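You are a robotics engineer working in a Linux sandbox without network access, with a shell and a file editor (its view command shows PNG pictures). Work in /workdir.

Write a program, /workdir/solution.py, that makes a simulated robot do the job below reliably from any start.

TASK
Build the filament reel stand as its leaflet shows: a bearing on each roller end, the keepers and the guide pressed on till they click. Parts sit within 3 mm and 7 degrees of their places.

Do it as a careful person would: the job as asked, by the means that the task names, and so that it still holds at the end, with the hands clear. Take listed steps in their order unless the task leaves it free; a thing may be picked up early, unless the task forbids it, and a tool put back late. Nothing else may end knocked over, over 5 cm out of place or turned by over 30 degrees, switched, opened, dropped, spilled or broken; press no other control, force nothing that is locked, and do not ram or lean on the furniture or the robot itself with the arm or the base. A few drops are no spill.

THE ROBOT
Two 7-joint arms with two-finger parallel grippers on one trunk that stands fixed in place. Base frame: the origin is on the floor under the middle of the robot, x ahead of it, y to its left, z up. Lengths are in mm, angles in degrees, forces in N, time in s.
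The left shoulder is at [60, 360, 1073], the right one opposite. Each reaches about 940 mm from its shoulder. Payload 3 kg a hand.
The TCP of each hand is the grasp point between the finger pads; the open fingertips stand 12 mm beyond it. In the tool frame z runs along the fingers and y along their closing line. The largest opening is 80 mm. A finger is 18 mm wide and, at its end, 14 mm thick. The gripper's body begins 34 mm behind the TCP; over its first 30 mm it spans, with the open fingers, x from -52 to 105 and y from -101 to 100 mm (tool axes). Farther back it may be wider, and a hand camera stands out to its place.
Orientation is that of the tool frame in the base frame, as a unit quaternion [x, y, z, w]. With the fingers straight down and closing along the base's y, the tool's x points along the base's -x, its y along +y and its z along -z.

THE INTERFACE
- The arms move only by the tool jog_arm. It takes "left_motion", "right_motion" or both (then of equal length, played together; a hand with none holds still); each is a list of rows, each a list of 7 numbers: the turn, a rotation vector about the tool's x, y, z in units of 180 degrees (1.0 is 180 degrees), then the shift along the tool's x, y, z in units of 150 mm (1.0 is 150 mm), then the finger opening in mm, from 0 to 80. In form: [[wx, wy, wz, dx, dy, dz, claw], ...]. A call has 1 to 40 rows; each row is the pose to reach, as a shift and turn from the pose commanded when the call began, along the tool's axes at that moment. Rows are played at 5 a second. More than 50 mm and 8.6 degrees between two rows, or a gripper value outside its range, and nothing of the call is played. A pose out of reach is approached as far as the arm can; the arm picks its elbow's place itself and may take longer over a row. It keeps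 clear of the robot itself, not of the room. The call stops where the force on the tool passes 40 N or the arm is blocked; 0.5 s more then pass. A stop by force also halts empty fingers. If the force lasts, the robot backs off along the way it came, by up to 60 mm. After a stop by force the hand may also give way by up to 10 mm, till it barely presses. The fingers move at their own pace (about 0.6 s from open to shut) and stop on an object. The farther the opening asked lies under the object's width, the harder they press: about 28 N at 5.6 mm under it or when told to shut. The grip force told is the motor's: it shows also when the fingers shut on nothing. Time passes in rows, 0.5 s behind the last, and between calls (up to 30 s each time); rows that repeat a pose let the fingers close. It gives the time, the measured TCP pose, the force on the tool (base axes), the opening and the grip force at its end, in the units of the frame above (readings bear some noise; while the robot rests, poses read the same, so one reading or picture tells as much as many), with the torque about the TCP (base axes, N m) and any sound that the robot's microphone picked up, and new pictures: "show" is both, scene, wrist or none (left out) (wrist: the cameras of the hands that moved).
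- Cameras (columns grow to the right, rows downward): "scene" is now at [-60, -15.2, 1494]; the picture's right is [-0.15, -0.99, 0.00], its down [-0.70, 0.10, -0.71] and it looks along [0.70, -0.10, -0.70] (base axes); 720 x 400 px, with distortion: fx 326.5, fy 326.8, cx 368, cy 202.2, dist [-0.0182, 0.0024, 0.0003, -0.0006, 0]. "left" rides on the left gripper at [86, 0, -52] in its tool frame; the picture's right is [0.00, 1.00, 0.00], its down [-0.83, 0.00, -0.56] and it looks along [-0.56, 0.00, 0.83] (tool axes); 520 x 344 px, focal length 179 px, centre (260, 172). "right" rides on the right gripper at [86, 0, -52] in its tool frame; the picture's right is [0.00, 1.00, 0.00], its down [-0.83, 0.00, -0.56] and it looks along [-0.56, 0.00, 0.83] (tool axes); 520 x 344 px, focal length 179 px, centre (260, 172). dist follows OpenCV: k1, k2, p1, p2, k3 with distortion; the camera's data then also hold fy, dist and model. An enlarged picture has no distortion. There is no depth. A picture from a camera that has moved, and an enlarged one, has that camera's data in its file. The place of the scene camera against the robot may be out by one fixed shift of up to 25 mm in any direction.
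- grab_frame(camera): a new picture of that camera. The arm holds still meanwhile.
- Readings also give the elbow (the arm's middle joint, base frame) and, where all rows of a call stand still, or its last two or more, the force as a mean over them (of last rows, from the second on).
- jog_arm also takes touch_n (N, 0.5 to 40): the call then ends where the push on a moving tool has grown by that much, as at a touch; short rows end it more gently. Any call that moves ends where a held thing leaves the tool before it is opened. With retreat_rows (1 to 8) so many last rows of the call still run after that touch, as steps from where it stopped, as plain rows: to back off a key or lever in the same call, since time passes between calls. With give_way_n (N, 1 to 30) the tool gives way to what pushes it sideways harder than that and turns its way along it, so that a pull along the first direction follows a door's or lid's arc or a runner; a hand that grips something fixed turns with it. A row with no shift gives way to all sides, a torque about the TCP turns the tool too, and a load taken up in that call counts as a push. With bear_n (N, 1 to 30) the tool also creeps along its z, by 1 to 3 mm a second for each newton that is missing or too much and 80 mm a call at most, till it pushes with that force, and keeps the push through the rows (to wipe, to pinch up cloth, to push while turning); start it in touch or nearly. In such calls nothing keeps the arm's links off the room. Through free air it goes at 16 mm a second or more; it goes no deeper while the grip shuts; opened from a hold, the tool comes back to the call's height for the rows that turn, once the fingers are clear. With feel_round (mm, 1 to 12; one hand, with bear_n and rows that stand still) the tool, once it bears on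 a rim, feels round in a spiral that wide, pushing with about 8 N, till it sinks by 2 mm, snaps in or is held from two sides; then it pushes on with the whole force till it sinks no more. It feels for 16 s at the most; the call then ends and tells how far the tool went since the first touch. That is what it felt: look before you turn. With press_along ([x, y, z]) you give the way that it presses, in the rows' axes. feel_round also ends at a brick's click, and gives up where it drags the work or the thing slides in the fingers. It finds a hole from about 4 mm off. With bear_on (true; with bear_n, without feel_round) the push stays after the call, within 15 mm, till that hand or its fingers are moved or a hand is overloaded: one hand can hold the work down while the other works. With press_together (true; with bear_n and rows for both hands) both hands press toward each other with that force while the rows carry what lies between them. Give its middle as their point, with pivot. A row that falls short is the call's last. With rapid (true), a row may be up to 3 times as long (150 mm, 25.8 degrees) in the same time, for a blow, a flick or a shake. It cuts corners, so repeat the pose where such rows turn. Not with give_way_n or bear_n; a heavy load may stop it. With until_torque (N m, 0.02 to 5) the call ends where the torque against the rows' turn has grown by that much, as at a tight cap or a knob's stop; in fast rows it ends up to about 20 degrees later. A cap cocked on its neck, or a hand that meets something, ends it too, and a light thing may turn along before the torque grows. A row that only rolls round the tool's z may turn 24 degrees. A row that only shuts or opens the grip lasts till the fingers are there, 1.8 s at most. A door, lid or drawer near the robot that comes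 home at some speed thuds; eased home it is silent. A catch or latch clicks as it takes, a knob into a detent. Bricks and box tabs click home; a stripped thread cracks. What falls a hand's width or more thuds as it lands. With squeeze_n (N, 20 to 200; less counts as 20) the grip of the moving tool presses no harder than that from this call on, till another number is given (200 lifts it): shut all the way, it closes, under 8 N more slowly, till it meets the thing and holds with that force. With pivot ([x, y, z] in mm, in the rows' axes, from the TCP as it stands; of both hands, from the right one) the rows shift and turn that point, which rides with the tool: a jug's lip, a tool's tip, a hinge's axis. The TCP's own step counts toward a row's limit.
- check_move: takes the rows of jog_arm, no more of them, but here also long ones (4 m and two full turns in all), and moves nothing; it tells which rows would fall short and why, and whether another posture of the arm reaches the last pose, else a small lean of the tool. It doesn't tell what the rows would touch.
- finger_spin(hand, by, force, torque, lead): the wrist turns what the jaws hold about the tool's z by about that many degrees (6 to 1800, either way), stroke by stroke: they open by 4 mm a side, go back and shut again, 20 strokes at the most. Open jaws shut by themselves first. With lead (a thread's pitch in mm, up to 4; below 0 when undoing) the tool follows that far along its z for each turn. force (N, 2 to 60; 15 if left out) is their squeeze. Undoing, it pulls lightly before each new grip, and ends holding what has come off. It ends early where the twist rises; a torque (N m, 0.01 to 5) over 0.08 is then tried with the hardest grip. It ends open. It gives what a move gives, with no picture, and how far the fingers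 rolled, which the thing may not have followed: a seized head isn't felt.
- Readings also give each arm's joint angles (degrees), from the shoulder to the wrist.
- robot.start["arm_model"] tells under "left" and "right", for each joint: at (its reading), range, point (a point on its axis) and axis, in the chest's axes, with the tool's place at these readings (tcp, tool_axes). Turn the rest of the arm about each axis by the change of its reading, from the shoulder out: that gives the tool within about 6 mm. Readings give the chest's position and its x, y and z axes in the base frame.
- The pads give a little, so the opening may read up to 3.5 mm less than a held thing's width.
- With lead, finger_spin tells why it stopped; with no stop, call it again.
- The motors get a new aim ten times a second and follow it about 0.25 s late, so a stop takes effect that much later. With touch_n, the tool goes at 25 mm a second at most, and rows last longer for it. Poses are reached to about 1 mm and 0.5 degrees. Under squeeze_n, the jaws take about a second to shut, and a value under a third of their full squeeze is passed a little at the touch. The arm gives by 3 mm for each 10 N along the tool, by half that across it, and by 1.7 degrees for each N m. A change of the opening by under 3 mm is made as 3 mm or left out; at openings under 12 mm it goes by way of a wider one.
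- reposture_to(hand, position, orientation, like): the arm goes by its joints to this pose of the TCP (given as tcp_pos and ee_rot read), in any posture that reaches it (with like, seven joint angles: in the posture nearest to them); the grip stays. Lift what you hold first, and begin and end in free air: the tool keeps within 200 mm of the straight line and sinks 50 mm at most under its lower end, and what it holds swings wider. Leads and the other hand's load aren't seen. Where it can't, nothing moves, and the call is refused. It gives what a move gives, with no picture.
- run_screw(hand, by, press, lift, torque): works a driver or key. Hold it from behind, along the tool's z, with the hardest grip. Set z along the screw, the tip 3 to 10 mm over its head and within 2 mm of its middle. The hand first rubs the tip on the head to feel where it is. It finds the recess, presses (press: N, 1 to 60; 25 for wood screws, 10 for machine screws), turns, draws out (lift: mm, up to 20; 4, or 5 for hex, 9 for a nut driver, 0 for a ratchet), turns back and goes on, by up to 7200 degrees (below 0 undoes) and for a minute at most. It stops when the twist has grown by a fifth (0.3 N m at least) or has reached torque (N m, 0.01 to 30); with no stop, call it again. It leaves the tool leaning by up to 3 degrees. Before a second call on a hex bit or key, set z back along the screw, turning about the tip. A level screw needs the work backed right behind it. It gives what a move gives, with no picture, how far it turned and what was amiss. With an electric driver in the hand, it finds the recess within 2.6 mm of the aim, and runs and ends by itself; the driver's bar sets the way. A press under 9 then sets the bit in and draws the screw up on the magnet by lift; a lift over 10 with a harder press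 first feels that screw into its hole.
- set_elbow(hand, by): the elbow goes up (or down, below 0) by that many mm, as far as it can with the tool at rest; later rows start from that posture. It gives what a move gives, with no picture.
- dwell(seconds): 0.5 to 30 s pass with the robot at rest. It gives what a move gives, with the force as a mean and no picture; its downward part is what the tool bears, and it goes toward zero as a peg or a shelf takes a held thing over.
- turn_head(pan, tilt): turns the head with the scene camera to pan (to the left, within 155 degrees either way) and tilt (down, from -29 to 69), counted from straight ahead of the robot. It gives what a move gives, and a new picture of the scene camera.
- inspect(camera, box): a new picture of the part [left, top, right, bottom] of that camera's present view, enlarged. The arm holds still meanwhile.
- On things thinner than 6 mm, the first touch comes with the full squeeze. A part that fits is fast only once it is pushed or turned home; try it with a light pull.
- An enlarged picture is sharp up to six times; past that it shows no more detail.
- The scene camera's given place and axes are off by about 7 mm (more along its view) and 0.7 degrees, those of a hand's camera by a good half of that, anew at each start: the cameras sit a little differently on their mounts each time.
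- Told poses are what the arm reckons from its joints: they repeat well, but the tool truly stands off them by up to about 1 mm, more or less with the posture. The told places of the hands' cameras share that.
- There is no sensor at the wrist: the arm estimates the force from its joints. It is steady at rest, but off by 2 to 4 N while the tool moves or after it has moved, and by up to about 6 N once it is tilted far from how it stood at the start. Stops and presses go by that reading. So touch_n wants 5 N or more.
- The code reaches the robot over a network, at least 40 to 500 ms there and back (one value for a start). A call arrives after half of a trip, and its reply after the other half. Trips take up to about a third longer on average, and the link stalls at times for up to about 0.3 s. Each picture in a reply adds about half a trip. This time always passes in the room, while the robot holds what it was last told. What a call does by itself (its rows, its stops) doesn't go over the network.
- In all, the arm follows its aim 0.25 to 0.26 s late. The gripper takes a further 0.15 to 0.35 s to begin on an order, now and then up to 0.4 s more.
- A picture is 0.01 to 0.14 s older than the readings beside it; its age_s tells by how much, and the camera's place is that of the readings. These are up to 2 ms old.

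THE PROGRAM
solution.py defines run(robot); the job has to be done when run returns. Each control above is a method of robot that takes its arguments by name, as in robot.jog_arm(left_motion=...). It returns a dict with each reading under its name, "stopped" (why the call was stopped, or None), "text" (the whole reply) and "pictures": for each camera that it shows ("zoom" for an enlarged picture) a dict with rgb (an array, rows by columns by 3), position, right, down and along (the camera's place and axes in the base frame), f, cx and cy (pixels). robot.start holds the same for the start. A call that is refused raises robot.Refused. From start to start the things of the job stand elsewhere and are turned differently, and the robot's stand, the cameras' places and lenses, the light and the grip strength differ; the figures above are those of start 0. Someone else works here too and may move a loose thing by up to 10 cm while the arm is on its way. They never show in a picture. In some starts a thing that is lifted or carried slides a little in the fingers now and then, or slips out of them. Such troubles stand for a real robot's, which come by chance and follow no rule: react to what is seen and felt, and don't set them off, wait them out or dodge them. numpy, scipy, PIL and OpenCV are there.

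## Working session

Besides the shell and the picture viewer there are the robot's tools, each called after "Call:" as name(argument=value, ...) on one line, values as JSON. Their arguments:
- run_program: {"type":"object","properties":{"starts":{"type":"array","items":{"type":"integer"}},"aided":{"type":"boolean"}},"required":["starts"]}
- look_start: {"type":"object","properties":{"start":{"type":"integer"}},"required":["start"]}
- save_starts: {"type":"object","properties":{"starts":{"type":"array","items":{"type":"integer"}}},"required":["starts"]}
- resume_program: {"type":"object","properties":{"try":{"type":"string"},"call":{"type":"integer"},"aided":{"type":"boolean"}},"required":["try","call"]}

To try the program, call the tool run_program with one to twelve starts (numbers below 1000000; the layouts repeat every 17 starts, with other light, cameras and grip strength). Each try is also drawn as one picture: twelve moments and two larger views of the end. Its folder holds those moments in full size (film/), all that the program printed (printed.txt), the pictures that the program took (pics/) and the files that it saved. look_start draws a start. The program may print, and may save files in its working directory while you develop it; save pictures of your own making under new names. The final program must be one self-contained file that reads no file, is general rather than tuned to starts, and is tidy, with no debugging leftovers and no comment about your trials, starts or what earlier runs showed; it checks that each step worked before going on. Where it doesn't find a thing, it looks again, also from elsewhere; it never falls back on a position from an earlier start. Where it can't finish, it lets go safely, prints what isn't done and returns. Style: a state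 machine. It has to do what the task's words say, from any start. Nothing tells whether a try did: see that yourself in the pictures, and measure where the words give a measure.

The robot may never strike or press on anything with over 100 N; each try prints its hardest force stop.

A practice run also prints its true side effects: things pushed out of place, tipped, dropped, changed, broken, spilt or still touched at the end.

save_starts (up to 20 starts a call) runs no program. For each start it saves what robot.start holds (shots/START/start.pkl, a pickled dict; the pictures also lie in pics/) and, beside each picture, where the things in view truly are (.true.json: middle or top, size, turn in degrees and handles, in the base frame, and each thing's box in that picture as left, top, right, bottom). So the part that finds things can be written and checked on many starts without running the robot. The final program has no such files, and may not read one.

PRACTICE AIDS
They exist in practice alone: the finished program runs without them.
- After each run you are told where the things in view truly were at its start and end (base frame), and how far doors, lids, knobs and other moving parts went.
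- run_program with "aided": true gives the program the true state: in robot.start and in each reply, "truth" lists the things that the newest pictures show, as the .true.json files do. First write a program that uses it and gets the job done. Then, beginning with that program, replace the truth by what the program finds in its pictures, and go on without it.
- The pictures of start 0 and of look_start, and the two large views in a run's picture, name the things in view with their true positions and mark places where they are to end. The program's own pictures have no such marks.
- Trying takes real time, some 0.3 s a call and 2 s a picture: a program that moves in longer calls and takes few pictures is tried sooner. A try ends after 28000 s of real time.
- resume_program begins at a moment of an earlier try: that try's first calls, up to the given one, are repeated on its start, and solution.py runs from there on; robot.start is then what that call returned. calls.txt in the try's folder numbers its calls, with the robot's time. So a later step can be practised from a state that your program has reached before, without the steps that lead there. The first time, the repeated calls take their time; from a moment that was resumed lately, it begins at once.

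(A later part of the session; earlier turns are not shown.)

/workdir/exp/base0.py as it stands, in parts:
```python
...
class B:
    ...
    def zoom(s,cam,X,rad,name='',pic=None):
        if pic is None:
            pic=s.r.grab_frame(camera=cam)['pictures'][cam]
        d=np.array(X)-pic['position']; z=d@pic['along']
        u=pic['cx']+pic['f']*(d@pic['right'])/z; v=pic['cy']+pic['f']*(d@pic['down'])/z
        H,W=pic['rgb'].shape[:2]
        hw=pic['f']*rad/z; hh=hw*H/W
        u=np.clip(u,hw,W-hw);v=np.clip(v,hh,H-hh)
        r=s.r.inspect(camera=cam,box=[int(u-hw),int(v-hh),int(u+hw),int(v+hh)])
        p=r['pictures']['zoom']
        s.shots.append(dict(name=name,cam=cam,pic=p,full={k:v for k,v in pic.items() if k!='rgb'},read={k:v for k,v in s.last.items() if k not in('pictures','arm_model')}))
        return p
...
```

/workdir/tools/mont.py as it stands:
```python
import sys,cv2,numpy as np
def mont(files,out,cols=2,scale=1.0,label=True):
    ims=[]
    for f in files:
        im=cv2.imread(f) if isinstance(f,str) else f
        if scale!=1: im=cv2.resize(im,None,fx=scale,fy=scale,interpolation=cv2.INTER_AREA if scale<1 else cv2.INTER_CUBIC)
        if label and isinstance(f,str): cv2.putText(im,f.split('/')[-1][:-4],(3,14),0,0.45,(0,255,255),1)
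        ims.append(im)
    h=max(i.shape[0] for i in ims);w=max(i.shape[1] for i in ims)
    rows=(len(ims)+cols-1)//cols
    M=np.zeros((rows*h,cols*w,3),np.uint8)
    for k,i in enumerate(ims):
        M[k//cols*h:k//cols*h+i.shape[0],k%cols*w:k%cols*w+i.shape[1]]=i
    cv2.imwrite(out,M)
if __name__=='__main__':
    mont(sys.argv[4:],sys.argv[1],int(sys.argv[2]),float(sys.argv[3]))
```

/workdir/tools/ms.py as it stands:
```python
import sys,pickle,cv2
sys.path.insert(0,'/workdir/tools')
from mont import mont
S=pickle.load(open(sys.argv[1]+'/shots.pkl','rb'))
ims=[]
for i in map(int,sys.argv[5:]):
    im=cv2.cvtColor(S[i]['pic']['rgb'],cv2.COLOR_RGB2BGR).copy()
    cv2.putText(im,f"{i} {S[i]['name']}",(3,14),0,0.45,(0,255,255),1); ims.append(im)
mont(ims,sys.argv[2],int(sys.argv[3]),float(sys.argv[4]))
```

Call:
run_program(starts=[1], aided=true)

```text
start 1: the program ran to its end; ended at 81 s after 72 calls; force stops 0; side effects: none; picture: runs/005_start1/film.png
truly, at the start (base frame, mm): reel stand base middle [703.0, -63.0, 751.0], turned 94.0 degrees; side cheek middle [833.0, -103.0, 764.0], turned -89.0 degrees; side cheek middle [635.0, -271.0, 764.0], turned -10.0 degrees; reel roller middle [745.0, 179.0, 770.0], turned -92.0 degrees; black-sealed bearing middle [578.0, 182.0, 761.0], turned -92.0 degrees; black-sealed bearing middle [575.0, 118.0, 761.0], turned -92.0 degrees; reel roller middle [742.0, 109.0, 770.0], turned -92.0 degrees; black-sealed bearing middle [632.0, 180.0, 761.0], turned -92.0 degrees; black-sealed bearing middle [630.0, 116.0, 761.0], turned -92.0 degrees; guide post middle [774.0, -379.0, 767.0], turned 164.0 degrees; bearing keeper middle [656.0, -342.0, 761.0], turned 0.0 degrees; bearing keeper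 middle [656.0, -390.0, 761.0], turned 0.0 degrees; filament guide middle [778.0, -298.0, 754.0], turned -61.0 degrees; roller parts board middle [681.0, 146.0, 752.0], turned -92.0 degrees; keeper board middle [656.0, -368.0, 750.0], turned -90.0 degrees
truly, at the end (base frame, mm): reel stand base middle [703.0, -63.0, 751.0], turned 94.0 degrees; side cheek middle [833.0, -103.0, 764.0], turned -89.0 degrees; side cheek middle [635.0, -271.0, 764.0], turned -10.0 degrees; guide post middle [774.0, -379.0, 767.0], turned 164.0 degrees; bearing keeper middle [656.0, -342.0, 761.0], turned 0.0 degrees; bearing keeper middle [656.0, -390.0, 761.0], turned 0.0 degrees; filament guide middle [778.0, -298.0, 754.0], turned -61.0 degrees; keeper board middle [656.0, -368.0, 750.0], turned -90.0 degrees
0. -120.  930.] err [0.1 0.6 0.2] [-0.32 -0.32 -0.16] None [3.8, 13.1, 22.1, 125.2, -6.5, 42.9, -60.0] [1.0, -0.2, -0.9]
22.0
move right [ 560. -120.  930.] err [-0.2 -0.3  0.3] [ 0.08  0.24 -0.16] None [4.0, 12.9, 21.8, 125.5, -7.4, 42.7, -59.3] [1.0, 0.1, -0.9]
0.0
move right [ 560. -120.  930.] err [-2.4 15.   0. ] [-0.08 -0.24  4.21] stopped in row 26 (right hand): the arm was blocked (forearm on something outside); the commanded pose is now the measured one [-41.3, 38.6, 73.2, 121.4, -46.3, 56.1, -207.9] [1.4, -0.4, -0.3]
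0.0
move right [ 560. -120.  930.] err [-4.3 30.2  0.5] [ 0.26 -0.51 91.13] stopped in row 2 (right hand): the arm was blocked; the commanded pose is now the measured one [-39.9, 41.9, 74.5, 119.8, -49.6, 58.7, -207.7] [1.6, -0.8, 0.1]
0.0
move right [ 560. -120.  930.] err [-4.9 24.2  2.7] [-57.99   0.84 -98.7 ] stopped in row 11 (right hand): the arm was blocked (forearm on something outside); the commanded pose is now the measured one [-34.9, 45.0, 65.3, 107.5, -15.6, 70.4, -174.6] [1.1, -0.2, 0.2]
move right [ 560. -120.  930.] err [-4.6 23.8  3. ] [-76.61  18.62 -75.4 ] stopped in row 3 (right hand): the arm was blocked (forearm on something outside); the commanded pose is now the measured one [-35.4, 47.1, 64.7, 106.0, -11.5, 72.0, -171.5] [1.1, 0.6, 0.4]
move right [ 560. -120.  930.] err [-5.8 25.5  5.4] [-74.74  18.05 -72.88] stopped in row 2 (right hand): the arm was blocked (forearm on something outside); the commanded pose is now the measured one [-33.7, 45.3, 62.3, 105.5, -6.9, 72.5, -172.0] [2.5, 0.9, 2.1]
move right [ 560. -120.  930.] err [-5.  24.5  5.5] [-69.88  17.13 -68.19] stopped in row 3 (right hand): the arm was blocked (forearm on something outside); the commanded pose is now the measured one [-34.5, 46.7, 61.9, 104.9, -3.4, 73.2, -169.1] [1.7, 0.1, 0.9]
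move right [560. -70. 930.] err [ -5.8 -24.8   5.4] [ -35.4   -51.94 -159.87] stopped in row 2 (right hand): the arm was blocked (forearm on something outside); the commanded pose is now the measured one [-34.6, 46.4, 61.9, 105.3, -3.1, 72.7, -168.1] [1.5, -0.3, 0.6]
move right [ 450 -300 1000] err [ 95.9 199.4 -58.5] [ 41.46  38.92 144.38] stopped in row 3 (right hand): the arm was blocked (forearm on something outside); the commanded pose is now the measured one [-33.5, 44.2, 61.1, 105.0, -3.2, 75.9, -177.3] [1.3, -0.2, 1.2]
move left [ 450  300 1000] err [-0.4  0.1  0.5] [-0.11 -0.23 -0.23] None [-12.5, -22.9, 21.6, 152.3, 10.6, 49.4, 0.7] [0.3, 0.1, 0.9]
```

```bash
cd /workdir && python3 tools/ms.py runs/005_start1 view/a.png 3 1 0 2 4 1 3 5 7 9 17 19 21 10; ls runs/005_start1/pics | grep scene; python3 tools/mont.py view/b.png 2 1 $(ls runs/005_start1/pics/*scene.png | tail -3) runs/005_start1/film/07*
```

```text
000_scene.json
000_scene.png
081_scene.json
081_scene.png
082_scene.json
082_scene.png
083_scene.json
083_scene.png
```

View /workdir/view/a.png

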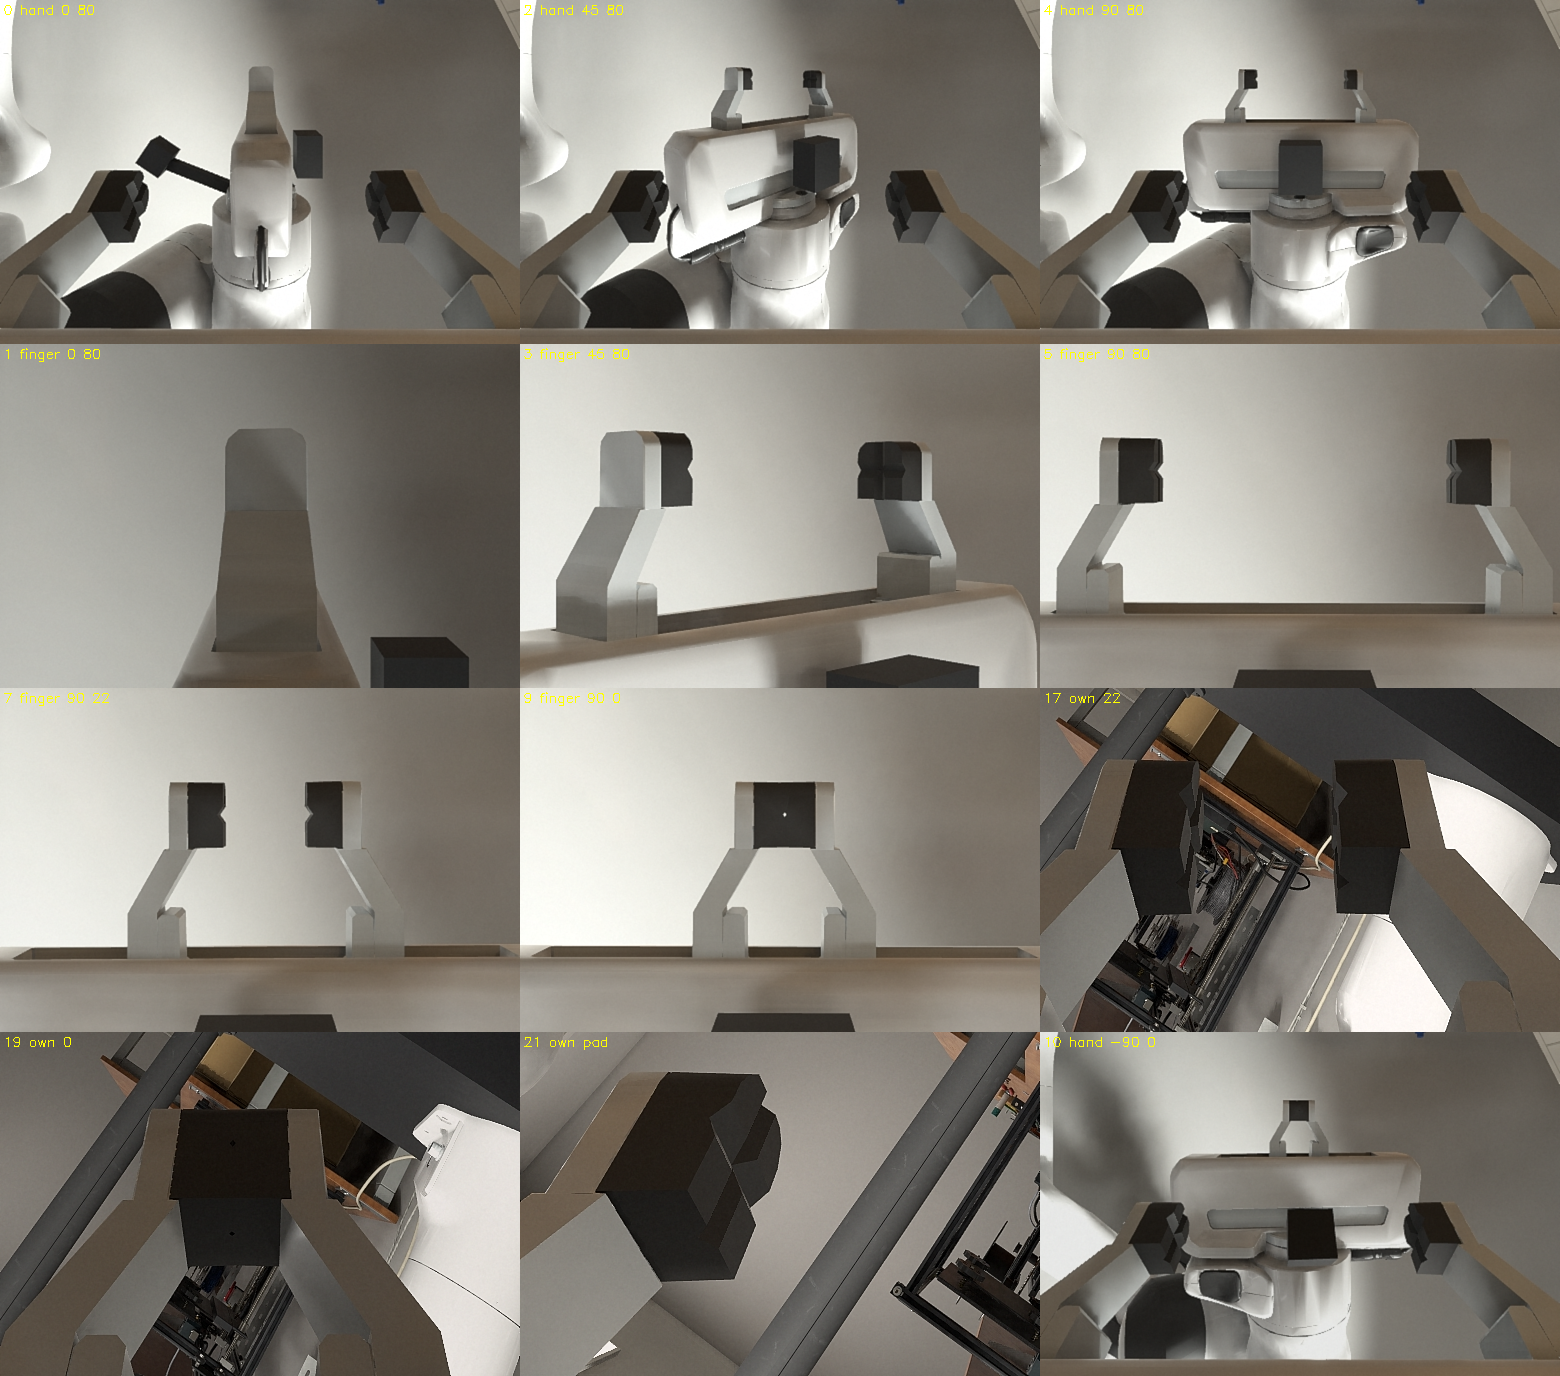

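View /workdir/view/b.png

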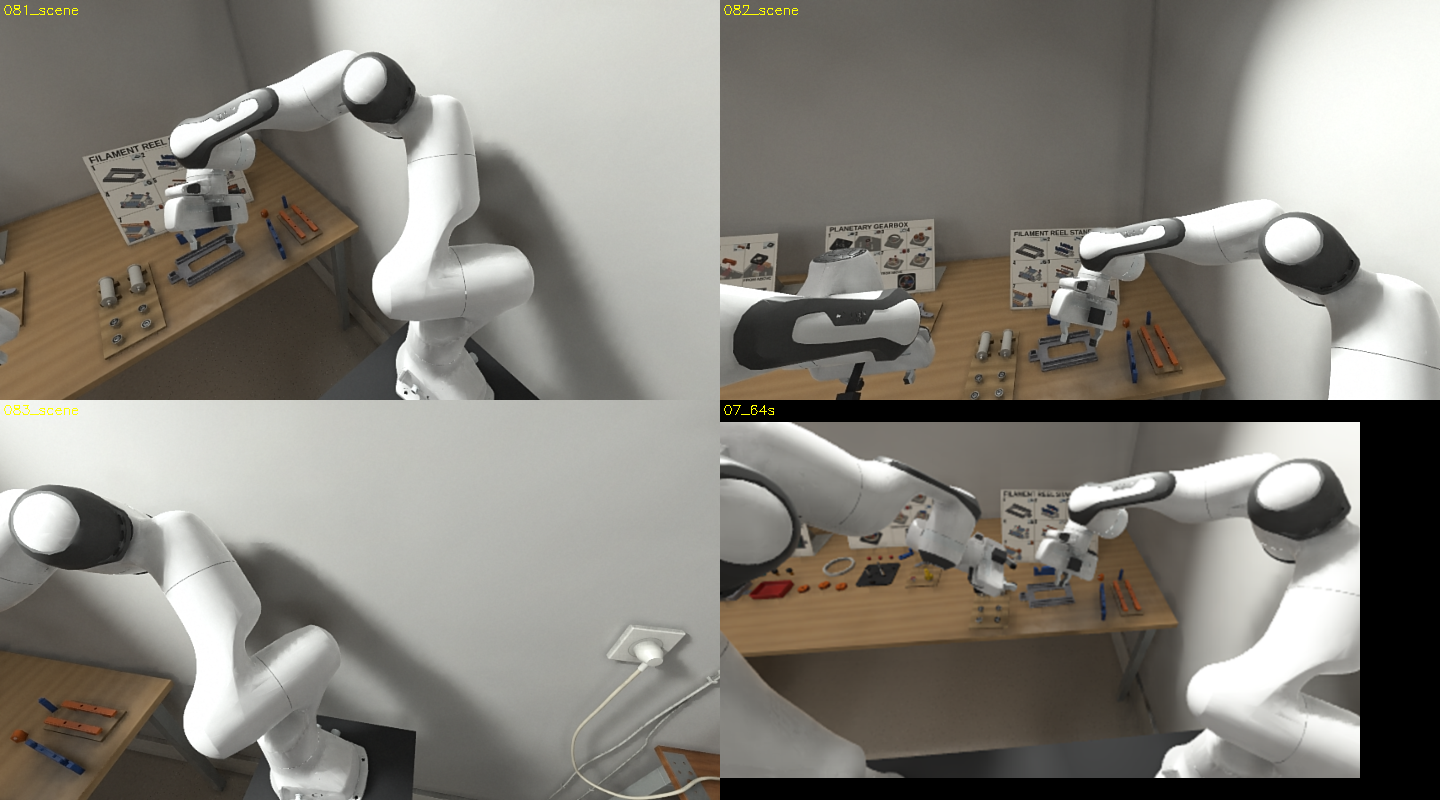

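```bash
cd /workdir && python3 - <<'EOF'
import sys,pickle,cv2
sys.path.insert(0,'tools')
from mont import mont
ims=[]
for s in range(16):
    d=pickle.load(open(f'shots/{s}/start.pkl','rb'))
    im=cv2.cvtColor(d['pictures']['scene']['rgb'],cv2.COLOR_RGB2BGR)[50:290,170:570].copy()
    cv2.putText(im,str(s),(3,14),0,0.5,(0,255,255),1)
    ims.append(im)
    print(s,d['left_tcp_pos'],d['right_tcp_pos'],d['head pan, tilt'],d['pictures']['scene']['f'],d['pictures']['left']['f'],d['pictures']['right']['f'],d['pictures']['left'].get('dist'),d['chest position'],d['pictures']['scene']['rgb'].shape,d['pictures']['left']['rgb'].shape, d['left_ee_rot'])
mont(ims,'view/a.png',4,1)
EOF
```

```text
0 [592.5, 199.9, 1017.0] [466.9, -293.1, 1084.4] [-8.4, 44.7] 326.5 178.7 178.7 None [-0.1, 0.1, 1073.0] (400, 720, 3) (344, 520, 3) [0.002, 1.0, 0.001, -0.001]
1 [562.3, 129.4, 1026.5] [546.9, -307.1, 1025.3] [-4.9, 45.0] 302.6 178.7 178.7 None [-0.1, -0.1, 1073.1] (400, 720, 3) (344, 520, 3) [0.0, 1.0, 0.0, 0.0]
2 [527.6, 154.1, 1003.0] [579.6, -328.9, 1011.7] [-10.2, 45.2] 308.1 178.7 178.7 None [0.0, -0.0, 1073.0] (400, 720, 3) (344, 520, 3) [0.001, 1.0, 0.0, 0.0]
3 [409.2, 31.9, 1049.3] [431.6, -289.1, 1047.3] [-8.6, 44.0] 308.7 178.7 178.7 None [0.0, -0.1, 1073.0] (400, 720, 3) (344, 520, 3) [0.001, 1.0, 0.0, 0.0]
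4 [620.5, 270.8, 1051.1] [565.0, -234.8, 1076.3] [-3.0, 45.0] 277.4 178.7 178.7 None [-0.0, -0.1, 1073.0] (400, 720, 3) (344, 520, 3) [0.0, 1.0, 0.0, 0.0]
5 [564.9, 203.1, 1012.0] [545.3, -367.5, 1087.5] [-8.4, 44.3] 263.7 178.7 178.7 None [0.2, -0.0, 1073.0] (400, 720, 3) (344, 520, 3) [-0.001, 1.0, -0.001, 0.0]
6 [525.8, 88.3, 1038.3] [565.4, -354.1, 1075.3] [-8.9, 44.5] 277.9 178.7 178.7 None [0.0, -0.1, 1072.8] (400, 720, 3) (344, 520, 3) [0.0, 1.0, 0.0, 0.0]
7 [508.8, 124.5, 1090.2] [411.9, -308.2, 1021.3] [-3.5, 45.6] 300.3 178.7 178.7 None [-0.2, -0.0, 1073.1] (400, 720, 3) (344, 520, 3) [0.001, 1.0, 0.001, 0.0]
8 [515.8, 106.9, 999.4] [473.8, -249.2, 1025.6] [-5.8, 43.8] 255.8 178.7 178.7 None [0.2, 0.1, 1072.9] (400, 720, 3) (344, 520, 3) [0.001, 1.0, 0.001, 0.0]
9 [509.7, 223.8, 1079.4] [526.0, -256.4, 987.6] [-5.1, 45.1] 298.8 178.7 178.7 None [0.0, 0.1, 1073.0] (400, 720, 3) (344, 520, 3) [0.001, 1.0, 0.0, 0.0]
10 [531.5, 129.0, 1020.9] [527.2, -356.7, 998.4] [-6.0, 44.5] 334.2 178.7 178.7 None [-0.1, -0.0, 1073.1] (400, 720, 3) (344, 520, 3) [0.001, 1.0, 0.0, 0.001]
11 [624.4, 220.2, 1062.8] [558.4, -263.7, 1066.3] [-6.1, 44.3] 284.0 178.7 178.7 None [0.1, 0.1, 1073.1] (400, 720, 3) (344, 520, 3) [0.0, 1.0, 0.0, 0.0]
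12 [656.0, 222.7, 1037.7] [546.0, -244.9, 1084.7] [-5.0, 45.4] 303.9 178.7 178.7 None [0.0, 0.0, 1073.0] (400, 720, 3) (344, 520, 3) [0.0, 1.0, 0.0, 0.0]
13 [606.4, 230.5, 1009.9] [549.5, -334.8, 1026.2] [-5.2, 43.2] 318.8 178.7 178.7 None [0.2, 0.1, 1073.0] (400, 720, 3) (344, 520, 3) [0.0, 1.0, 0.0, 0.0]
14 [580.7, 203.6, 997.0] [597.1, -279.7, 1051.6] [-2.6, 42.8] 293.5 178.7 178.7 None [0.2, 0.0, 1072.9] (400, 720, 3) (344, 520, 3) [0.0, 1.0, 0.0, 0.0]
15 [646.0, 160.6, 1005.6] [456.2, -289.9, 1077.1] [9.8, 40.7] 260.7 178.7 178.7 None [-0.1, 0.0, 1072.7] (400, 720, 3) (344, 520, 3) [0.0, 1.0, 0.0, 0.0]
```

View /workdir/view/a.png

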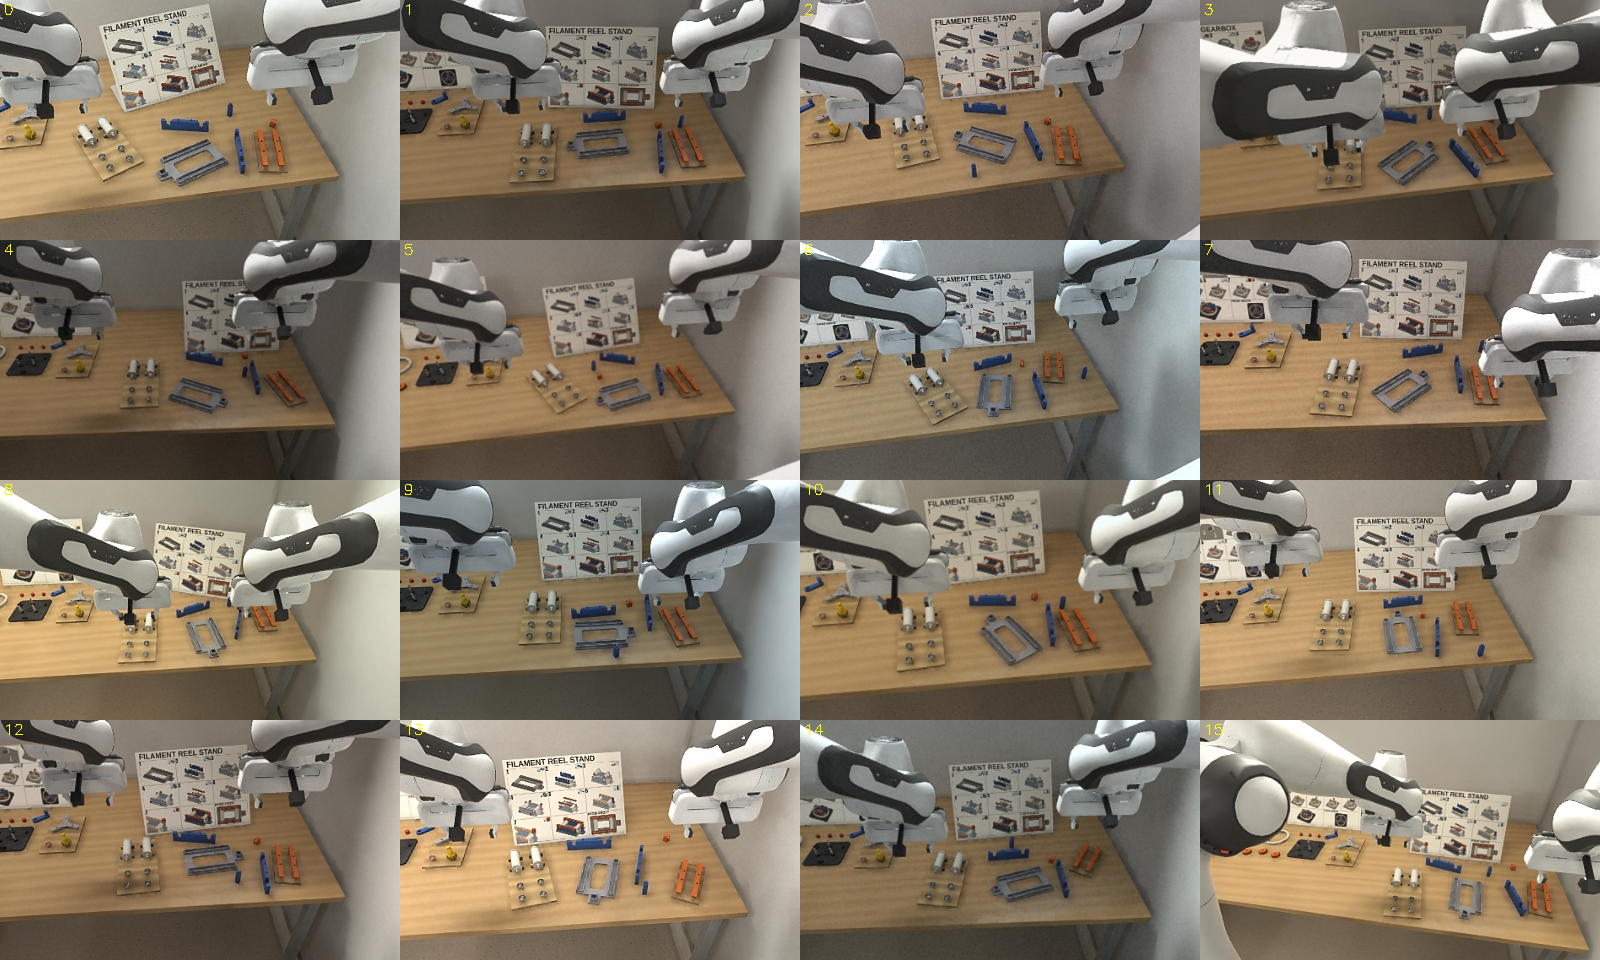

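```bash
cd /workdir && cat > src/a_math.py <<'EOF'
"""Builds the filament reel stand: cheeks, rollers, bearings, keepers, post and guide."""

import itertools

import cv2
import numpy as np
from scipy.spatial.transform import Rotation


# ---------------------------------------------------------------- poses (4 x 4; mm and degrees)

def shift(x=0.0, y=0.0, z=0.0):
    pose = np.eye(4)
    pose[:3, 3] = x, y, z
    return pose


def turn(x=0.0, y=0.0, z=0.0):
    """The pose that turns by this rotation vector."""
    pose = np.eye(4)
    pose[:3, :3] = cv2.Rodrigues(np.radians([float(x), float(y), float(z)]))[0]
    return pose


def inverse(pose):
    back = np.eye(4)
    back[:3, :3] = pose[:3, :3].T
    back[:3, 3] = -pose[:3, :3].T @ pose[:3, 3]
    return back


def apply(pose, points):
    return np.asarray(points, float) @ pose[:3, :3].T + pose[:3, 3]


def place_of(pose):
    return pose[:3, 3].copy()


def turn_of(pose):
    return Rotation.from_matrix(pose[:3, :3]).as_rotvec(degrees=True)


def heading(vector):
    return float(np.degrees(np.arctan2(vector[1], vector[0])))


def wrap(angle):
    return (angle + 180.0) % 360.0 - 180.0


def length(vector):
    return np.linalg.norm(vector, axis=-1)


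def unit(vector):
    vector = np.asarray(vector, float)
    return vector / np.maximum(length(vector), 1e-12)[..., None]


def angle_between(a, b):
    return float(np.degrees(np.arccos(np.clip(unit(a) @ unit(b), -1.0, 1.0))))


def apart(a, b):
    """The distance and the angle between two poses."""
    return float(length(a[:3, 3] - b[:3, 3])), float(length(turn_of(inverse(a) @ b)))


def nudged(pose, step):
    """The pose shifted by step[:3] and turned about its own origin by step[3:], in outer axes."""
    moved = turn(*step[3:]) @ pose
    moved[:3, 3] = pose[:3, 3] + step[:3]
    return moved


def step_between(a, b):
    """The step that nudges pose a into pose b."""
    return np.r_[b[:3, 3] - a[:3, 3], turn_of(b @ inverse(a))]


def between(a, b, share):
    return nudged(a, share * step_between(a, b))
EOF
cat > src/b_shape.py <<'EOF'


# ---------------------------------------------------------------- solid shapes

def loft(rings, caps=(True, True)):
    """The faces of a solid through these rings, which run anticlockwise seen from its last end."""
    rings = [np.asarray(ring, float) for ring in rings]
    faces = []
    for low, high in zip(rings, rings[1:]):
        faces += [[np.array([low[i - 1], low[i], high[i], high[i - 1]])] for i in range(len(low))]
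    return faces + [[rings[0][::-1]]] * caps[0] + [[rings[-1]]] * caps[1]


def level(outline, z):
    return np.c_[outline, np.full(len(outline), z)]


def rectangle(half_x, half_y, z):
    return level([(-half_x, -half_y), (half_x, -half_y), (half_x, half_y), (-half_x, half_y)], z)


def arc(x, y, radius, first, last, count):
    angles = np.radians(np.linspace(first, last, count))
    return list(zip(x + radius * np.cos(angles), y + radius * np.sin(angles)))


def lathe(profile, count=32, caps=(True, True)):
    return loft([level(arc(0, 0, r, 0, 360, count + 1)[:-1], z) for r, z in profile], caps)


def placed(pose, faces):
    return [[apply(pose, loop) for loop in face] for face in faces]


def block(x, y, z):
    outline = [(x[0], y[0]), (x[1], y[0]), (x[1], y[1]), (x[0], y[1])]
    return loft([level(outline, z[0]), level(outline, z[1])])


def slab(outline, y_from, y_to):
    """An anticlockwise outline in (x, z), drawn out along y."""
    return placed(turn(x=90), loft([level(outline, -y_to), level(outline, -y_from)]))


class Shape:
    """Flat faces (each a list of loops), with the edges that a camera can see of them."""

    def __init__(self, faces):
        self.normals = unit([np.cross(f[0], np.roll(f[0], -1, 0)).sum(0) for f in faces])
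        self.offsets = np.array([n @ f[0].mean(0) for n, f in zip(self.normals, faces)])
        self.tails = np.vstack([loop for f in faces for loop in f])
        self.heads = np.vstack([np.roll(loop, -1, 0) for f in faces for loop in f])
        self.owner = np.concatenate([[i] * len(loop) for i, f in enumerate(faces) for loop in f])
        waiting, pairs = {}, []
        for i, (tail, head) in enumerate(zip(self.tails.round(3), self.heads.round(3))):
            twin = waiting.pop((tuple(head), tuple(tail)), None)
            if twin is None:
                waiting[tuple(tail), tuple(head)] = i
            else:
                pairs.append((i, twin))
        pairs = np.array(pairs)
        self.edges, self.sides = pairs[:, 0], self.owner[pairs]
        bend = (self.normals[self.sides[:, 0]] * self.normals[self.sides[:, 1]]).sum(1)
        self.sharp = bend < np.cos(np.radians(40))
        self.radius = float(length(self.tails).max())
        self.middle = (self.tails.min(0) + self.tails.max(0)) / 2

    def edge_points(self, eye, spacing):
        """Points on the edges that show from the eye, their directions, and if they are outline."""
        front = (self.normals @ eye > self.offsets)[self.sides]
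        rim = front[:, 0] != front[:, 1]
        shown = rim | (self.sharp & front[:, 0])
        tails, spans = self.tails[self.edges[shown]], (self.heads - self.tails)[self.edges[shown]]
        ends = np.cumsum(length(spans))
        marks = np.arange(spacing / 2, ends[-1], spacing)
        edge = np.searchsorted(ends, marks)
        share = 1 - (ends[edge] - marks) / length(spans)[edge]
        points = tails[edge] + share[:, None] * spans[edge]
        seen = ~self.hides(eye, points)
        return points[seen], unit(spans)[edge][seen], rim[shown][edge][seen]

    def hides(self, eye, points):
        """Which of the points lie behind a face, seen from the eye."""
        return self.ray_shares(eye, points) < 1 - 0.4 / length(points - eye)

    def ray_shares(self, eye, points):
        """At what share of the way from the eye to each point its ray meets the shape."""
        height = self.normals @ eye - self.offsets
        sides = np.flatnonzero(height[self.owner] > 0)
        faces, firsts, owner = np.unique(self.owner[sides], return_index=True, return_inverse=True)
        rays = (points - eye).astype(np.float32)
        if not len(sides):
            return np.full(len(rays), np.inf)
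        tails, heads = self.tails[sides] - eye, self.heads[sides] - eye
        with np.errstate(divide="ignore", invalid="ignore"):
            share = (-height[faces] / (rays @ self.normals[faces].T)).astype(np.float32)
            across = unit(np.cross(self.normals[faces], (0.31, 0.53, 0.79)))
            hit = (share * (rays @ across.T.astype(np.float32)))[:, owner]
            rises = hit >= (tails * across[owner]).sum(1).astype(np.float32)
            spans = rises != (hit >= (heads * across[owner]).sum(1).astype(np.float32))
            beside = (rays @ np.cross(tails, heads).T.astype(np.float32) > 0) == rises
            inside = np.logical_xor.reduceat(spans & beside, firsts, axis=1) & (share > 0)
        return np.where(inside, share, np.inf).min(1)
EOF
cat > exp/models.py <<'EOF'
def cheek(p):
    def outl(w,c,cz,zc):
        o=[(-80,0),(80,0),(80,p['H'])]
        for x in (p['X'],-p['X']):
            o+=[(x+w+c,p['H']),(x+w,p['H']-cz)]+arc(x,zc,w,0,-180,11)+[(x-w,p['H']-cz),(x-w-c,p['H'])]
        return o+[(-80,p['H'])]
    f=slab(outl(p['w1'],p['c1'],p['cz1'],p['z1']),-p['T'],p['ym'])+slab(outl(p['w2'],p['c2'],p['cz2'],p['z2']),p['ym']+0.01,p['T'])
    for x in (-p['px'],p['px']):
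        f+=placed(shift(x,p['py'],0),lathe([(p['pr'],p['H']),(p['pr'],p['pz']),(p['pr2'],p['pt'])],16))
    return f
CH=dict(H=40,X=55,w1=6.7,c1=1.5,cz1=2,z1=25,w2=11.3,c2=2,cz2=3,z2=25,T=6,ym=-2,px=22,py=0,pr=3,pz=45,pr2=2,pt=47)
def keeper(p):
    o=rectangle(80,p['T'],0)[:,:2].copy(); o[2:,1]=p['yo']
    holes=[np.array(arc(x,p['hy'],p['hr'],360,0,21)[:-1]) for x in (-p['hx'],p['hx'])]
    f=[]
    for l in [o]+holes: f+=loft([level(l,0),level(l,p['H'])],(False,False))
    f+=[[level(l,p['H']) for l in [o]+holes],[level(l[::-1],0) for l in [o]+holes]]
    for x in (-p['X'],p['X']): f+=block((x-p['tw'],x+p['tw']),(p['yi'],p['yo']),(-p['th'],-0.01))
    return f
KE=dict(T=6,yo=9,hy=0,hr=3.3,hx=22,H=8,X=55,tw=13,yi=6.4,th=8)
def base(p):
    L,W,r,E,w=p['L'],p['W'],p['r'],210-p['L'],p['w']
    o=arc(-L+r,-W+r,r,180,270,5)+arc(L-r,-W+r,r,270,360,5)+[(L,-w)]+arc(E-r,-w+r,r,270,360,5)+arc(E-r,w-r,r,0,90,5)+[(L,w)]+arc(L-r,W-r,r,0,90,5)+arc(-L+r,W-r,r,90,180,5)
    a,b,q=p['a'],p['b'],p['q']
    h=(arc(-a+q,-b+q,q,180,270,5)+arc(a-q,-b+q,q,270,360,5)+arc(a-q,b-q,q,0,90,5)+arc(-a+q,b-q,q,90,180,5))[::-1]
    f=[]
    for l in (o,h): f+=loft([level(l,0),level(l,p['H'])],(False,False))
    f+=[[level(l,p['H']) for l in (o,h)],[level(l[::-1],0) for l in (o,h)]]
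    def well(ox,oy,tx,ty,ix,iy,top,cz,fl):
        return loft([rectangle(ox,oy,p['H']),rectangle(ox,oy,top),rectangle(tx,ty,top),rectangle(ix,iy,top-cz),rectangle(ix,iy,fl)])
    for y in (-p['Y'],p['Y']): f+=placed(shift(0,y,0),well(p['ox'],p['oy'],p['tx'],p['ty'],p['ix'],p['iy'],p['top'],p['cz'],p['H']+0.02))
    f+=placed(shift(p['SX'],0,0),well(p['so'],p['so'],p['st'],p['st'],p['si'],p['si'],p['stop'],p['scz'],p['H']+0.02))
    return f
BA=dict(L=87.5,W=61.5,r=6,w=18,a=56,b=24,q=10,H=6,Y=47.5,ox=83.3,oy=9.3,tx=81.8,ty=7.8,ix=80.3,iy=6.3,top=15,cz=2,SX=105,so=10.3,st=8.8,si=7.3,stop=22,scz=2)
def roller(p):
    half=[(p['rb'],p['zb']),(p['rf'],p['zf1']),(p['rf'],p['zf2']),(p['rs'],p['zf2']),(p['rs'],p['zs']),(p['rp'],p['zs']),(p['rp'],p['zp']),(p['rt'],54)]
    return lathe([(r,-z) for r,z in half[::-1]]+half,32)
RO=dict(rb=14,zb=37,rf=17,zf1=38.5,zf2=40.5,rs=6,zs=45,rp=4,zp=52,rt=2.8)
def post(p):
    return loft([rectangle(p['a'],p['a'],0),rectangle(p['a'],p['a'],p['H']),rectangle(p['b'],p['b'],p['H']),rectangle(p['b'],p['b'],p['z']),rectangle(p['c'],p['c'],54)])
PO=dict(a=7,H=46,b=4,z=51,c=3)
def guide(p):
    f=placed(turn(z=90),slab([(-9,0),(9,0)]+arc(0,p['zc'],9,0,180,15),-p['a'],p['a']))
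    f+=placed(shift(0,0,p['ze'])@turn(y=90),lathe([(p['re'],-p['e']),(p['re'],p['e'])],20))
    return f
GU=dict(zc=19,a=9,ze=19,re=4,e=9.8)
def bearing(p):
    return lathe([(p['rb'],-3.5),(11,-3.5),(11,3.5),(p['ro'],3.5),(p['ro'],p['zs']),(p['ri'],p['zs']),(p['ri'],3.5),(p['rb'],3.5),(p['rb'],-3.5)],40,(False,False))
BE=dict(rb=4.2,ro=9.6,ri=6,zs=3.2)
EOF
cat > exp/measure.py <<'EOF'
import sys,pickle,time
for f in ('src/a_math.py','src/b_shape.py','exp/models.py'): exec(open('/workdir/'+f).read())
sys.path.insert(0,'/workdir/tools')
from mont import mont
from scipy.optimize import least_squares
from scipy.spatial import cKDTree
np.set_printoptions(precision=2,suppress=True,linewidth=200)
def campose(p):
    T=np.eye(4);M=np.c_[p['right'],p['down'],p['along']];U,_,V=np.linalg.svd(M);T[:3,:3]=U@V;T[:3,3]=p['position'];return T
def proj(p,X): return np.c_[p['cx']-0.5+p['f']*X[:,0]/X[:,2],p['cy']-0.5+p['f']*X[:,1]/X[:,2]]
def edgels(rgb,s=0.9,thr=0.012):
    L=cv2.GaussianBlur(np.log(rgb.astype(np.float32)+40),(0,0),s)
    gx=cv2.Scharr(L,-1,1,0)/32;gy=cv2.Scharr(L,-1,0,1)/32
    a,b,c=(gx*gx).mean(2),(gx*gy).mean(2),(gy*gy).mean(2)
    m=np.sqrt((a+c)/2+np.sqrt(((a-c)/2)**2+b*b));th=0.5*np.arctan2(2*b,a-c)
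    nx,ny=np.cos(th),np.sin(th);Y,X=np.mgrid[:m.shape[0],:m.shape[1]].astype(np.float32)
    m1=cv2.remap(m,X+nx,Y+ny,cv2.INTER_LINEAR);m0=cv2.remap(m,X-nx,Y-ny,cv2.INTER_LINEAR)
    k=(m>m1)&(m>=m0)&(m>thr);k[:2]=k[-2:]=0;k[:,:2]=k[:,-2:]=0
    d=0.5*(m0[k]-m1[k])/(m0[k]-2*m[k]+m1[k])
    return np.c_[X[k]+d*nx[k],Y[k]+d*ny[k]],np.c_[nx[k],ny[k]],m[k]
def samples(sh,T,p,sp):
    eye=inverse(T)[:3,3]
    front=(sh.normals@eye>sh.offsets)[sh.sides];rim=front[:,0]!=front[:,1];shown=rim|(sh.sharp&front[:,0])
    E=sh.edges[shown];sp_=(sh.heads-sh.tails)[E];ends=np.cumsum(length(sp_));marks=np.arange(sp/2,ends[-1],sp)
    e=np.searchsorted(ends,marks);s=1-(ends[e]-marks)/length(sp_)[e];P=sh.tails[E[e]]+s[:,None]*sp_[e]
    uv=proj(p,apply(T,P));H,W=p['rgb'].shape[:2]
    ok=~sh.hides(eye,P)&(uv[:,0]>2)&(uv[:,0]<W-3)&(uv[:,1]>2)&(uv[:,1]<H-3)
    t=unit(proj(p,apply(T,P+0.1*unit(sp_[e])))-uv)
    return E[e][ok],s[ok],P[ok],uv[ok],np.c_[-t[:,1],t[:,0]][ok]
def feat(uv,n,k): return np.c_[uv,k*(n[:,0]**2-n[:,1]**2),k*2*n[:,0]*n[:,1]]
def draw(p,sh,T,sc=2,sp=0.8):
    im=cv2.resize(cv2.cvtColor(p['rgb'],cv2.COLOR_RGB2BGR),None,fx=sc,fy=sc,interpolation=cv2.INTER_CUBIC)
    im=(255*(im/255.)**0.7).astype(np.uint8)
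    for u in samples(sh,T,p,sp)[3]:
        u=(u+0.5)*sc-0.5; im[int(round(u[1])),int(round(u[0]))]=(0,255,0)
    return im
def fitall(fn,par,views,sp=1.0,fixed=(),search=22,iters=8):
    par={k:float(v) for k,v in par.items()};keys=[k for k in par if k not in fixed];p0=dict(par)
    sh=Shape(fn(par));Ts=[];ED=[]
    for p,W in views:
        T=inverse(campose(p))@W;e=edgels(p['rgb']);tr=cKDTree(feat(e[0],e[1],4));ED.append((e,tr))
        best=None
        for dz in (-4,0,4) if search else (0,):
            T1=T.copy();T1[:3,3]+=unit(apply(T,sh.middle))*dz
            _,_,P,uv,n=samples(sh,T1,p,sp*4)
            for dx in np.arange(-search,search+1,2):
                for dy in np.arange(-search,search+1,2):
                    d,i=tr.query(feat(uv+[dx,dy],n,4),distance_upper_bound=4);c=np.minimum(d,4).mean()
                    if best is None or c<best[0]: best=(c,dx,dy,T1)
        z=apply(T,sh.middle)[2];T=shift(best[1]*z/p['f'],best[2]*z/p['f'],0)@best[3];Ts.append(T)
    for it in range(iters):
        M=[];gate=max(1.6,4-0.6*it)
        for (p,W),T,(e,tr) in zip(views,Ts,ED):
            E,s,P,uv,n=samples(sh,T,p,sp);d,i=tr.query(feat(uv,n,4));ok=d<gate+0.7
            M.append((E[ok],s[ok],n[ok],e[0][i[ok]]))
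        free=keys if it>=3 else []
        def verts(q):
            f=fn(q);return np.vstack([l for a in f for l in a]),np.vstack([np.roll(l,-1,0) for a in f for l in a])
        t0,h0=verts(par);dv=[]
        for k in free:
            t1,h1=verts({**par,k:par[k]+0.01});dv.append(((t1-t0)*100,(h1-h0)*100))
        def res(x):
            t=t0+sum(a*d[0] for a,d in zip(x,dv));h=h0+sum(a*d[1] for a,d in zip(x,dv));R=[]
            for j,((p,W),T,(E,s,n,q)) in enumerate(zip(views,Ts,M)):
                P=t[E]+s[:,None]*(h[E]-t[E]);T2=nudged(T,x[len(free)+6*j:len(free)+6*j+6])
                R.append(((proj(p,apply(T2,P))-q)*n).sum(1))
                R.append(step_between(inverse(campose(p))@W,T2)/[8,8,8,1.5,1.5,1.5])
            R.append(np.array([(par[k]+x[i]-p0[k])*0.2 for i,k in enumerate(free)]))
            return np.concatenate(R)
        r=least_squares(res,np.zeros(len(free)+6*len(views)),loss='cauchy',f_scale=gate/4,max_nfev=10)
        for i,k in enumerate(free): par[k]+=r.x[i]
        Ts=[nudged(T,r.x[len(free)+6*j:len(free)+6*j+6]) for j,T in enumerate(Ts)]
        sh=Shape(fn(par))
    print({k:round(float(v),2) for k,v in par.items()},'med res',np.median(abs(r.fun)))
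    for (p,W),T in zip(views,Ts): print('   ',step_between(W,campose(p)@T))
    return par,sh,Ts
if __name__=='__main__':
    S=pickle.load(open('/workdir/runs/004_start1/shots.pkl','rb'))
    pic=lambda i:S[i]['pic']
    w=sys.argv[1]
    if w=='cheek':
        W=shift(635,-271,740)@turn(z=-10);V=[(pic(i),W) for i in (1,2,4,5,0,3)];out=fitall(cheek,CH,V)
    if w=='keeper':
        V=[(pic(i),shift(656,y-1.5,761)) for i,y in ((6,-342),(7,-342),(9,-390),(8,-390),(6,-390),(7,-390))];out=fitall(keeper,KE,V,fixed=('hy',))
    if w=='base':
        W=shift(703,-63,740)@turn(z=94)@shift(-17.5);V=[(pic(i),W) for i in (18,19,20,17)];out=fitall(base,BA,V,sp=1.5,search=12)
    if w=='roller':
        A=shift(745,179,770)@turn(z=-92)@turn(x=90);B=shift(742,109,770)@turn(z=-92)@turn(x=90)
        V=[(pic(i),W) for i,W in ((21,A),(22,A),(23,A),(24,A),(21,B),(22,B),(24,B))];out=fitall(roller,RO,V,sp=0.7)
    if w=='post':
        W=shift(774,-379,740)@turn(z=164);V=[(pic(i),W) for i in (10,11,12)];out=fitall(post,PO,V,sp=0.4,search=40)
    if w=='guide':
        W=shift(778,-298,740)@turn(z=-61);V=[(pic(i),W) for i in (13,14,15,16)];out=fitall(guide,GU,V,sp=0.4,search=40)
    if w=='bearing':
        V=[(pic(i),shift(x,y,761.5)) for x,y in ((578,182),(630,116)) for i in (25,26,27,28)];out=fitall(bearing,BE,V,sp=0.5,search=26)
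    mont([draw(v[0],out[1],T,1.7) for v,T in list(zip(V,out[2]))[:4]],f'/workdir/view/m_{w}.png',2)
EOF
for w in cheek keeper base roller post guide bearing; do echo $w; python3 exp/measure.py $w; done
```

```text
cheek
{'H': 39.67, 'X': 55.21, 'w1': 6.27, 'c1': 1.78, 'cz1': 2.73, 'z1': 25.63, 'w2': 11.36, 'c2': 1.82, 'cz2': 2.78, 'z2': 25.21, 'T': 5.99, 'ym': -2.2, 'px': 22.04, 'py': -0.06, 'pr': 2.95, 'pz': 45.7, 'pr2': 2.02, 'pt': 47.05} med res 0.22001539409166196
    [ 3.09 -1.22 -0.86  0.43 -0.19  0.1 ]
    [ 3.4  -0.39 -1.08  0.6  -0.14  0.02]
    [-7.54  2.81 -1.   -0.47  0.6   0.03]
    [-7.88  1.95 -1.22 -0.75  0.55 -0.09]
    [-4.37 -4.19  0.98 -0.01 -0.42  0.29]
    [-4.41 -4.59 -0.92 -0.27 -0.18  0.  ]
keeper
{'T': 5.96, 'yo': 9.27, 'hy': 0.0, 'hr': 3.28, 'hx': 22.04, 'H': 8.55, 'X': 54.86, 'tw': 12.12, 'yi': 8.67, 'th': 7.12} med res 0.146406354276523
    [-7.83  0.78 -2.26 -0.99  0.21 -0.28]
    [-7.28  2.39 -0.69 -0.04  0.52 -0.22]
    [ 2.74 -2.37 -2.11  0.11 -0.06 -0.33]
    [-3.15 -4.98 -2.35  0.27 -0.4  -0.41]
    [-8.2   0.64 -2.02 -0.86  0.32 -0.42]
    [-7.5   2.2  -0.68 -0.25  0.4  -0.22]
base
{'L': 88.08, 'W': 61.8, 'r': 5.47, 'w': 18.93, 'a': 55.72, 'b': 24.04, 'q': 6.16, 'H': 5.46, 'Y': 47.97, 'ox': 84.06, 'oy': 9.8, 'tx': 81.9, 'ty': 7.62, 'ix': 80.58, 'iy': 6.28, 'top': 14.64, 'cz': 3.05, 'SX': 106.23, 'so': 10.81, 'st': 8.58, 'si': 7.21, 'stop': 19.64, 'scz': 2.7} med res 0.17180781570657222
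    [-2.7  -4.25  1.41 -0.2  -0.29 -0.38]
    [ 4.19  0.05  2.    0.4   0.03 -0.41]
    [ 0.95 -5.06  2.14  0.11  0.02 -0.4 ]
    [ 2.73 -3.23  1.99  0.05 -0.63 -0.39]
roller
{'rb': 14.13, 'zb': 36.93, 'rf': 17.07, 'zf1': 38.9, 'zf2': 41.04, 'rs': 5.6, 'zs': 46.3, 'rp': 3.89, 'zp': 52.48, 'rt': 2.69} med res 0.11218873201960679
    [ 0.15 -0.37 -4.48 -0.07 -0.01  0.21]
    [ 2.47 -0.71 -3.49 -0.39  0.09  0.31]
    [-1.41 -2.64 -2.95  2.47 -0.09  0.31]
    [-0.97  0.42 -4.55 -1.69 -0.16  0.19]
    [ 0.98 -0.3  -4.8   0.16 -0.05  0.26]
    [ 3.47 -0.7  -3.67 -0.06  0.05  0.29]
    [-0.16  0.51 -4.62  0.26 -0.26  0.26]
post
{'a': 7.01, 'H': 45.78, 'b': 4.13, 'z': 51.17, 'c': 3.1} med res 0.21235408311304038
    [ 3.83 -0.02 -3.78 -0.37  0.16 -0.65]
    [-2.29 -4.55 -3.65 -0.32  0.17  0.42]
    [-3.46 -4.21 -4.08  0.19  0.72 -0.72]
guide
{'zc': 18.52, 'a': 8.94, 'ze': 19.41, 're': 3.55, 'e': 9.93} med res 0.25171297977339013
    [-7.09 -0.07 -0.86 -0.74  0.05 -0.5 ]
    [-3.3  -4.33  0.3  -0.55  0.13 -0.49]
    [-1.4  -4.8  -0.02 -1.13  2.09 -0.46]
    [ 4.35  3.18 -1.45 -0.58 -0.58 -0.45]
bearing
{'rb': 4.1, 'ro': 9.5, 'ri': 6.1, 'zs': 3.48} med res 0.36840189717175076
    [-1.88  0.45 -7.02  0.33  0.   -0.02]
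    [-1.96 -5.83 -5.04 -0.16 -0.1  -0.03]
    [ 5.72 -0.99 -4.98  0.25 -0.16 -0.36]
    [ 3.24 -0.79 -6.74  1.6  -0.59 -2.67]
    [-0.17 -0.15 -7.13 -1.3   0.02 -0.44]
    [-0.07 -6.38 -5.01  0.65  0.19 -0.23]
    [ 5.65 -1.32 -3.82  0.34  1.15 -0.  ]
    [ 5.64 -1.91 -7.01  0.01 -1.23  0.28]
```

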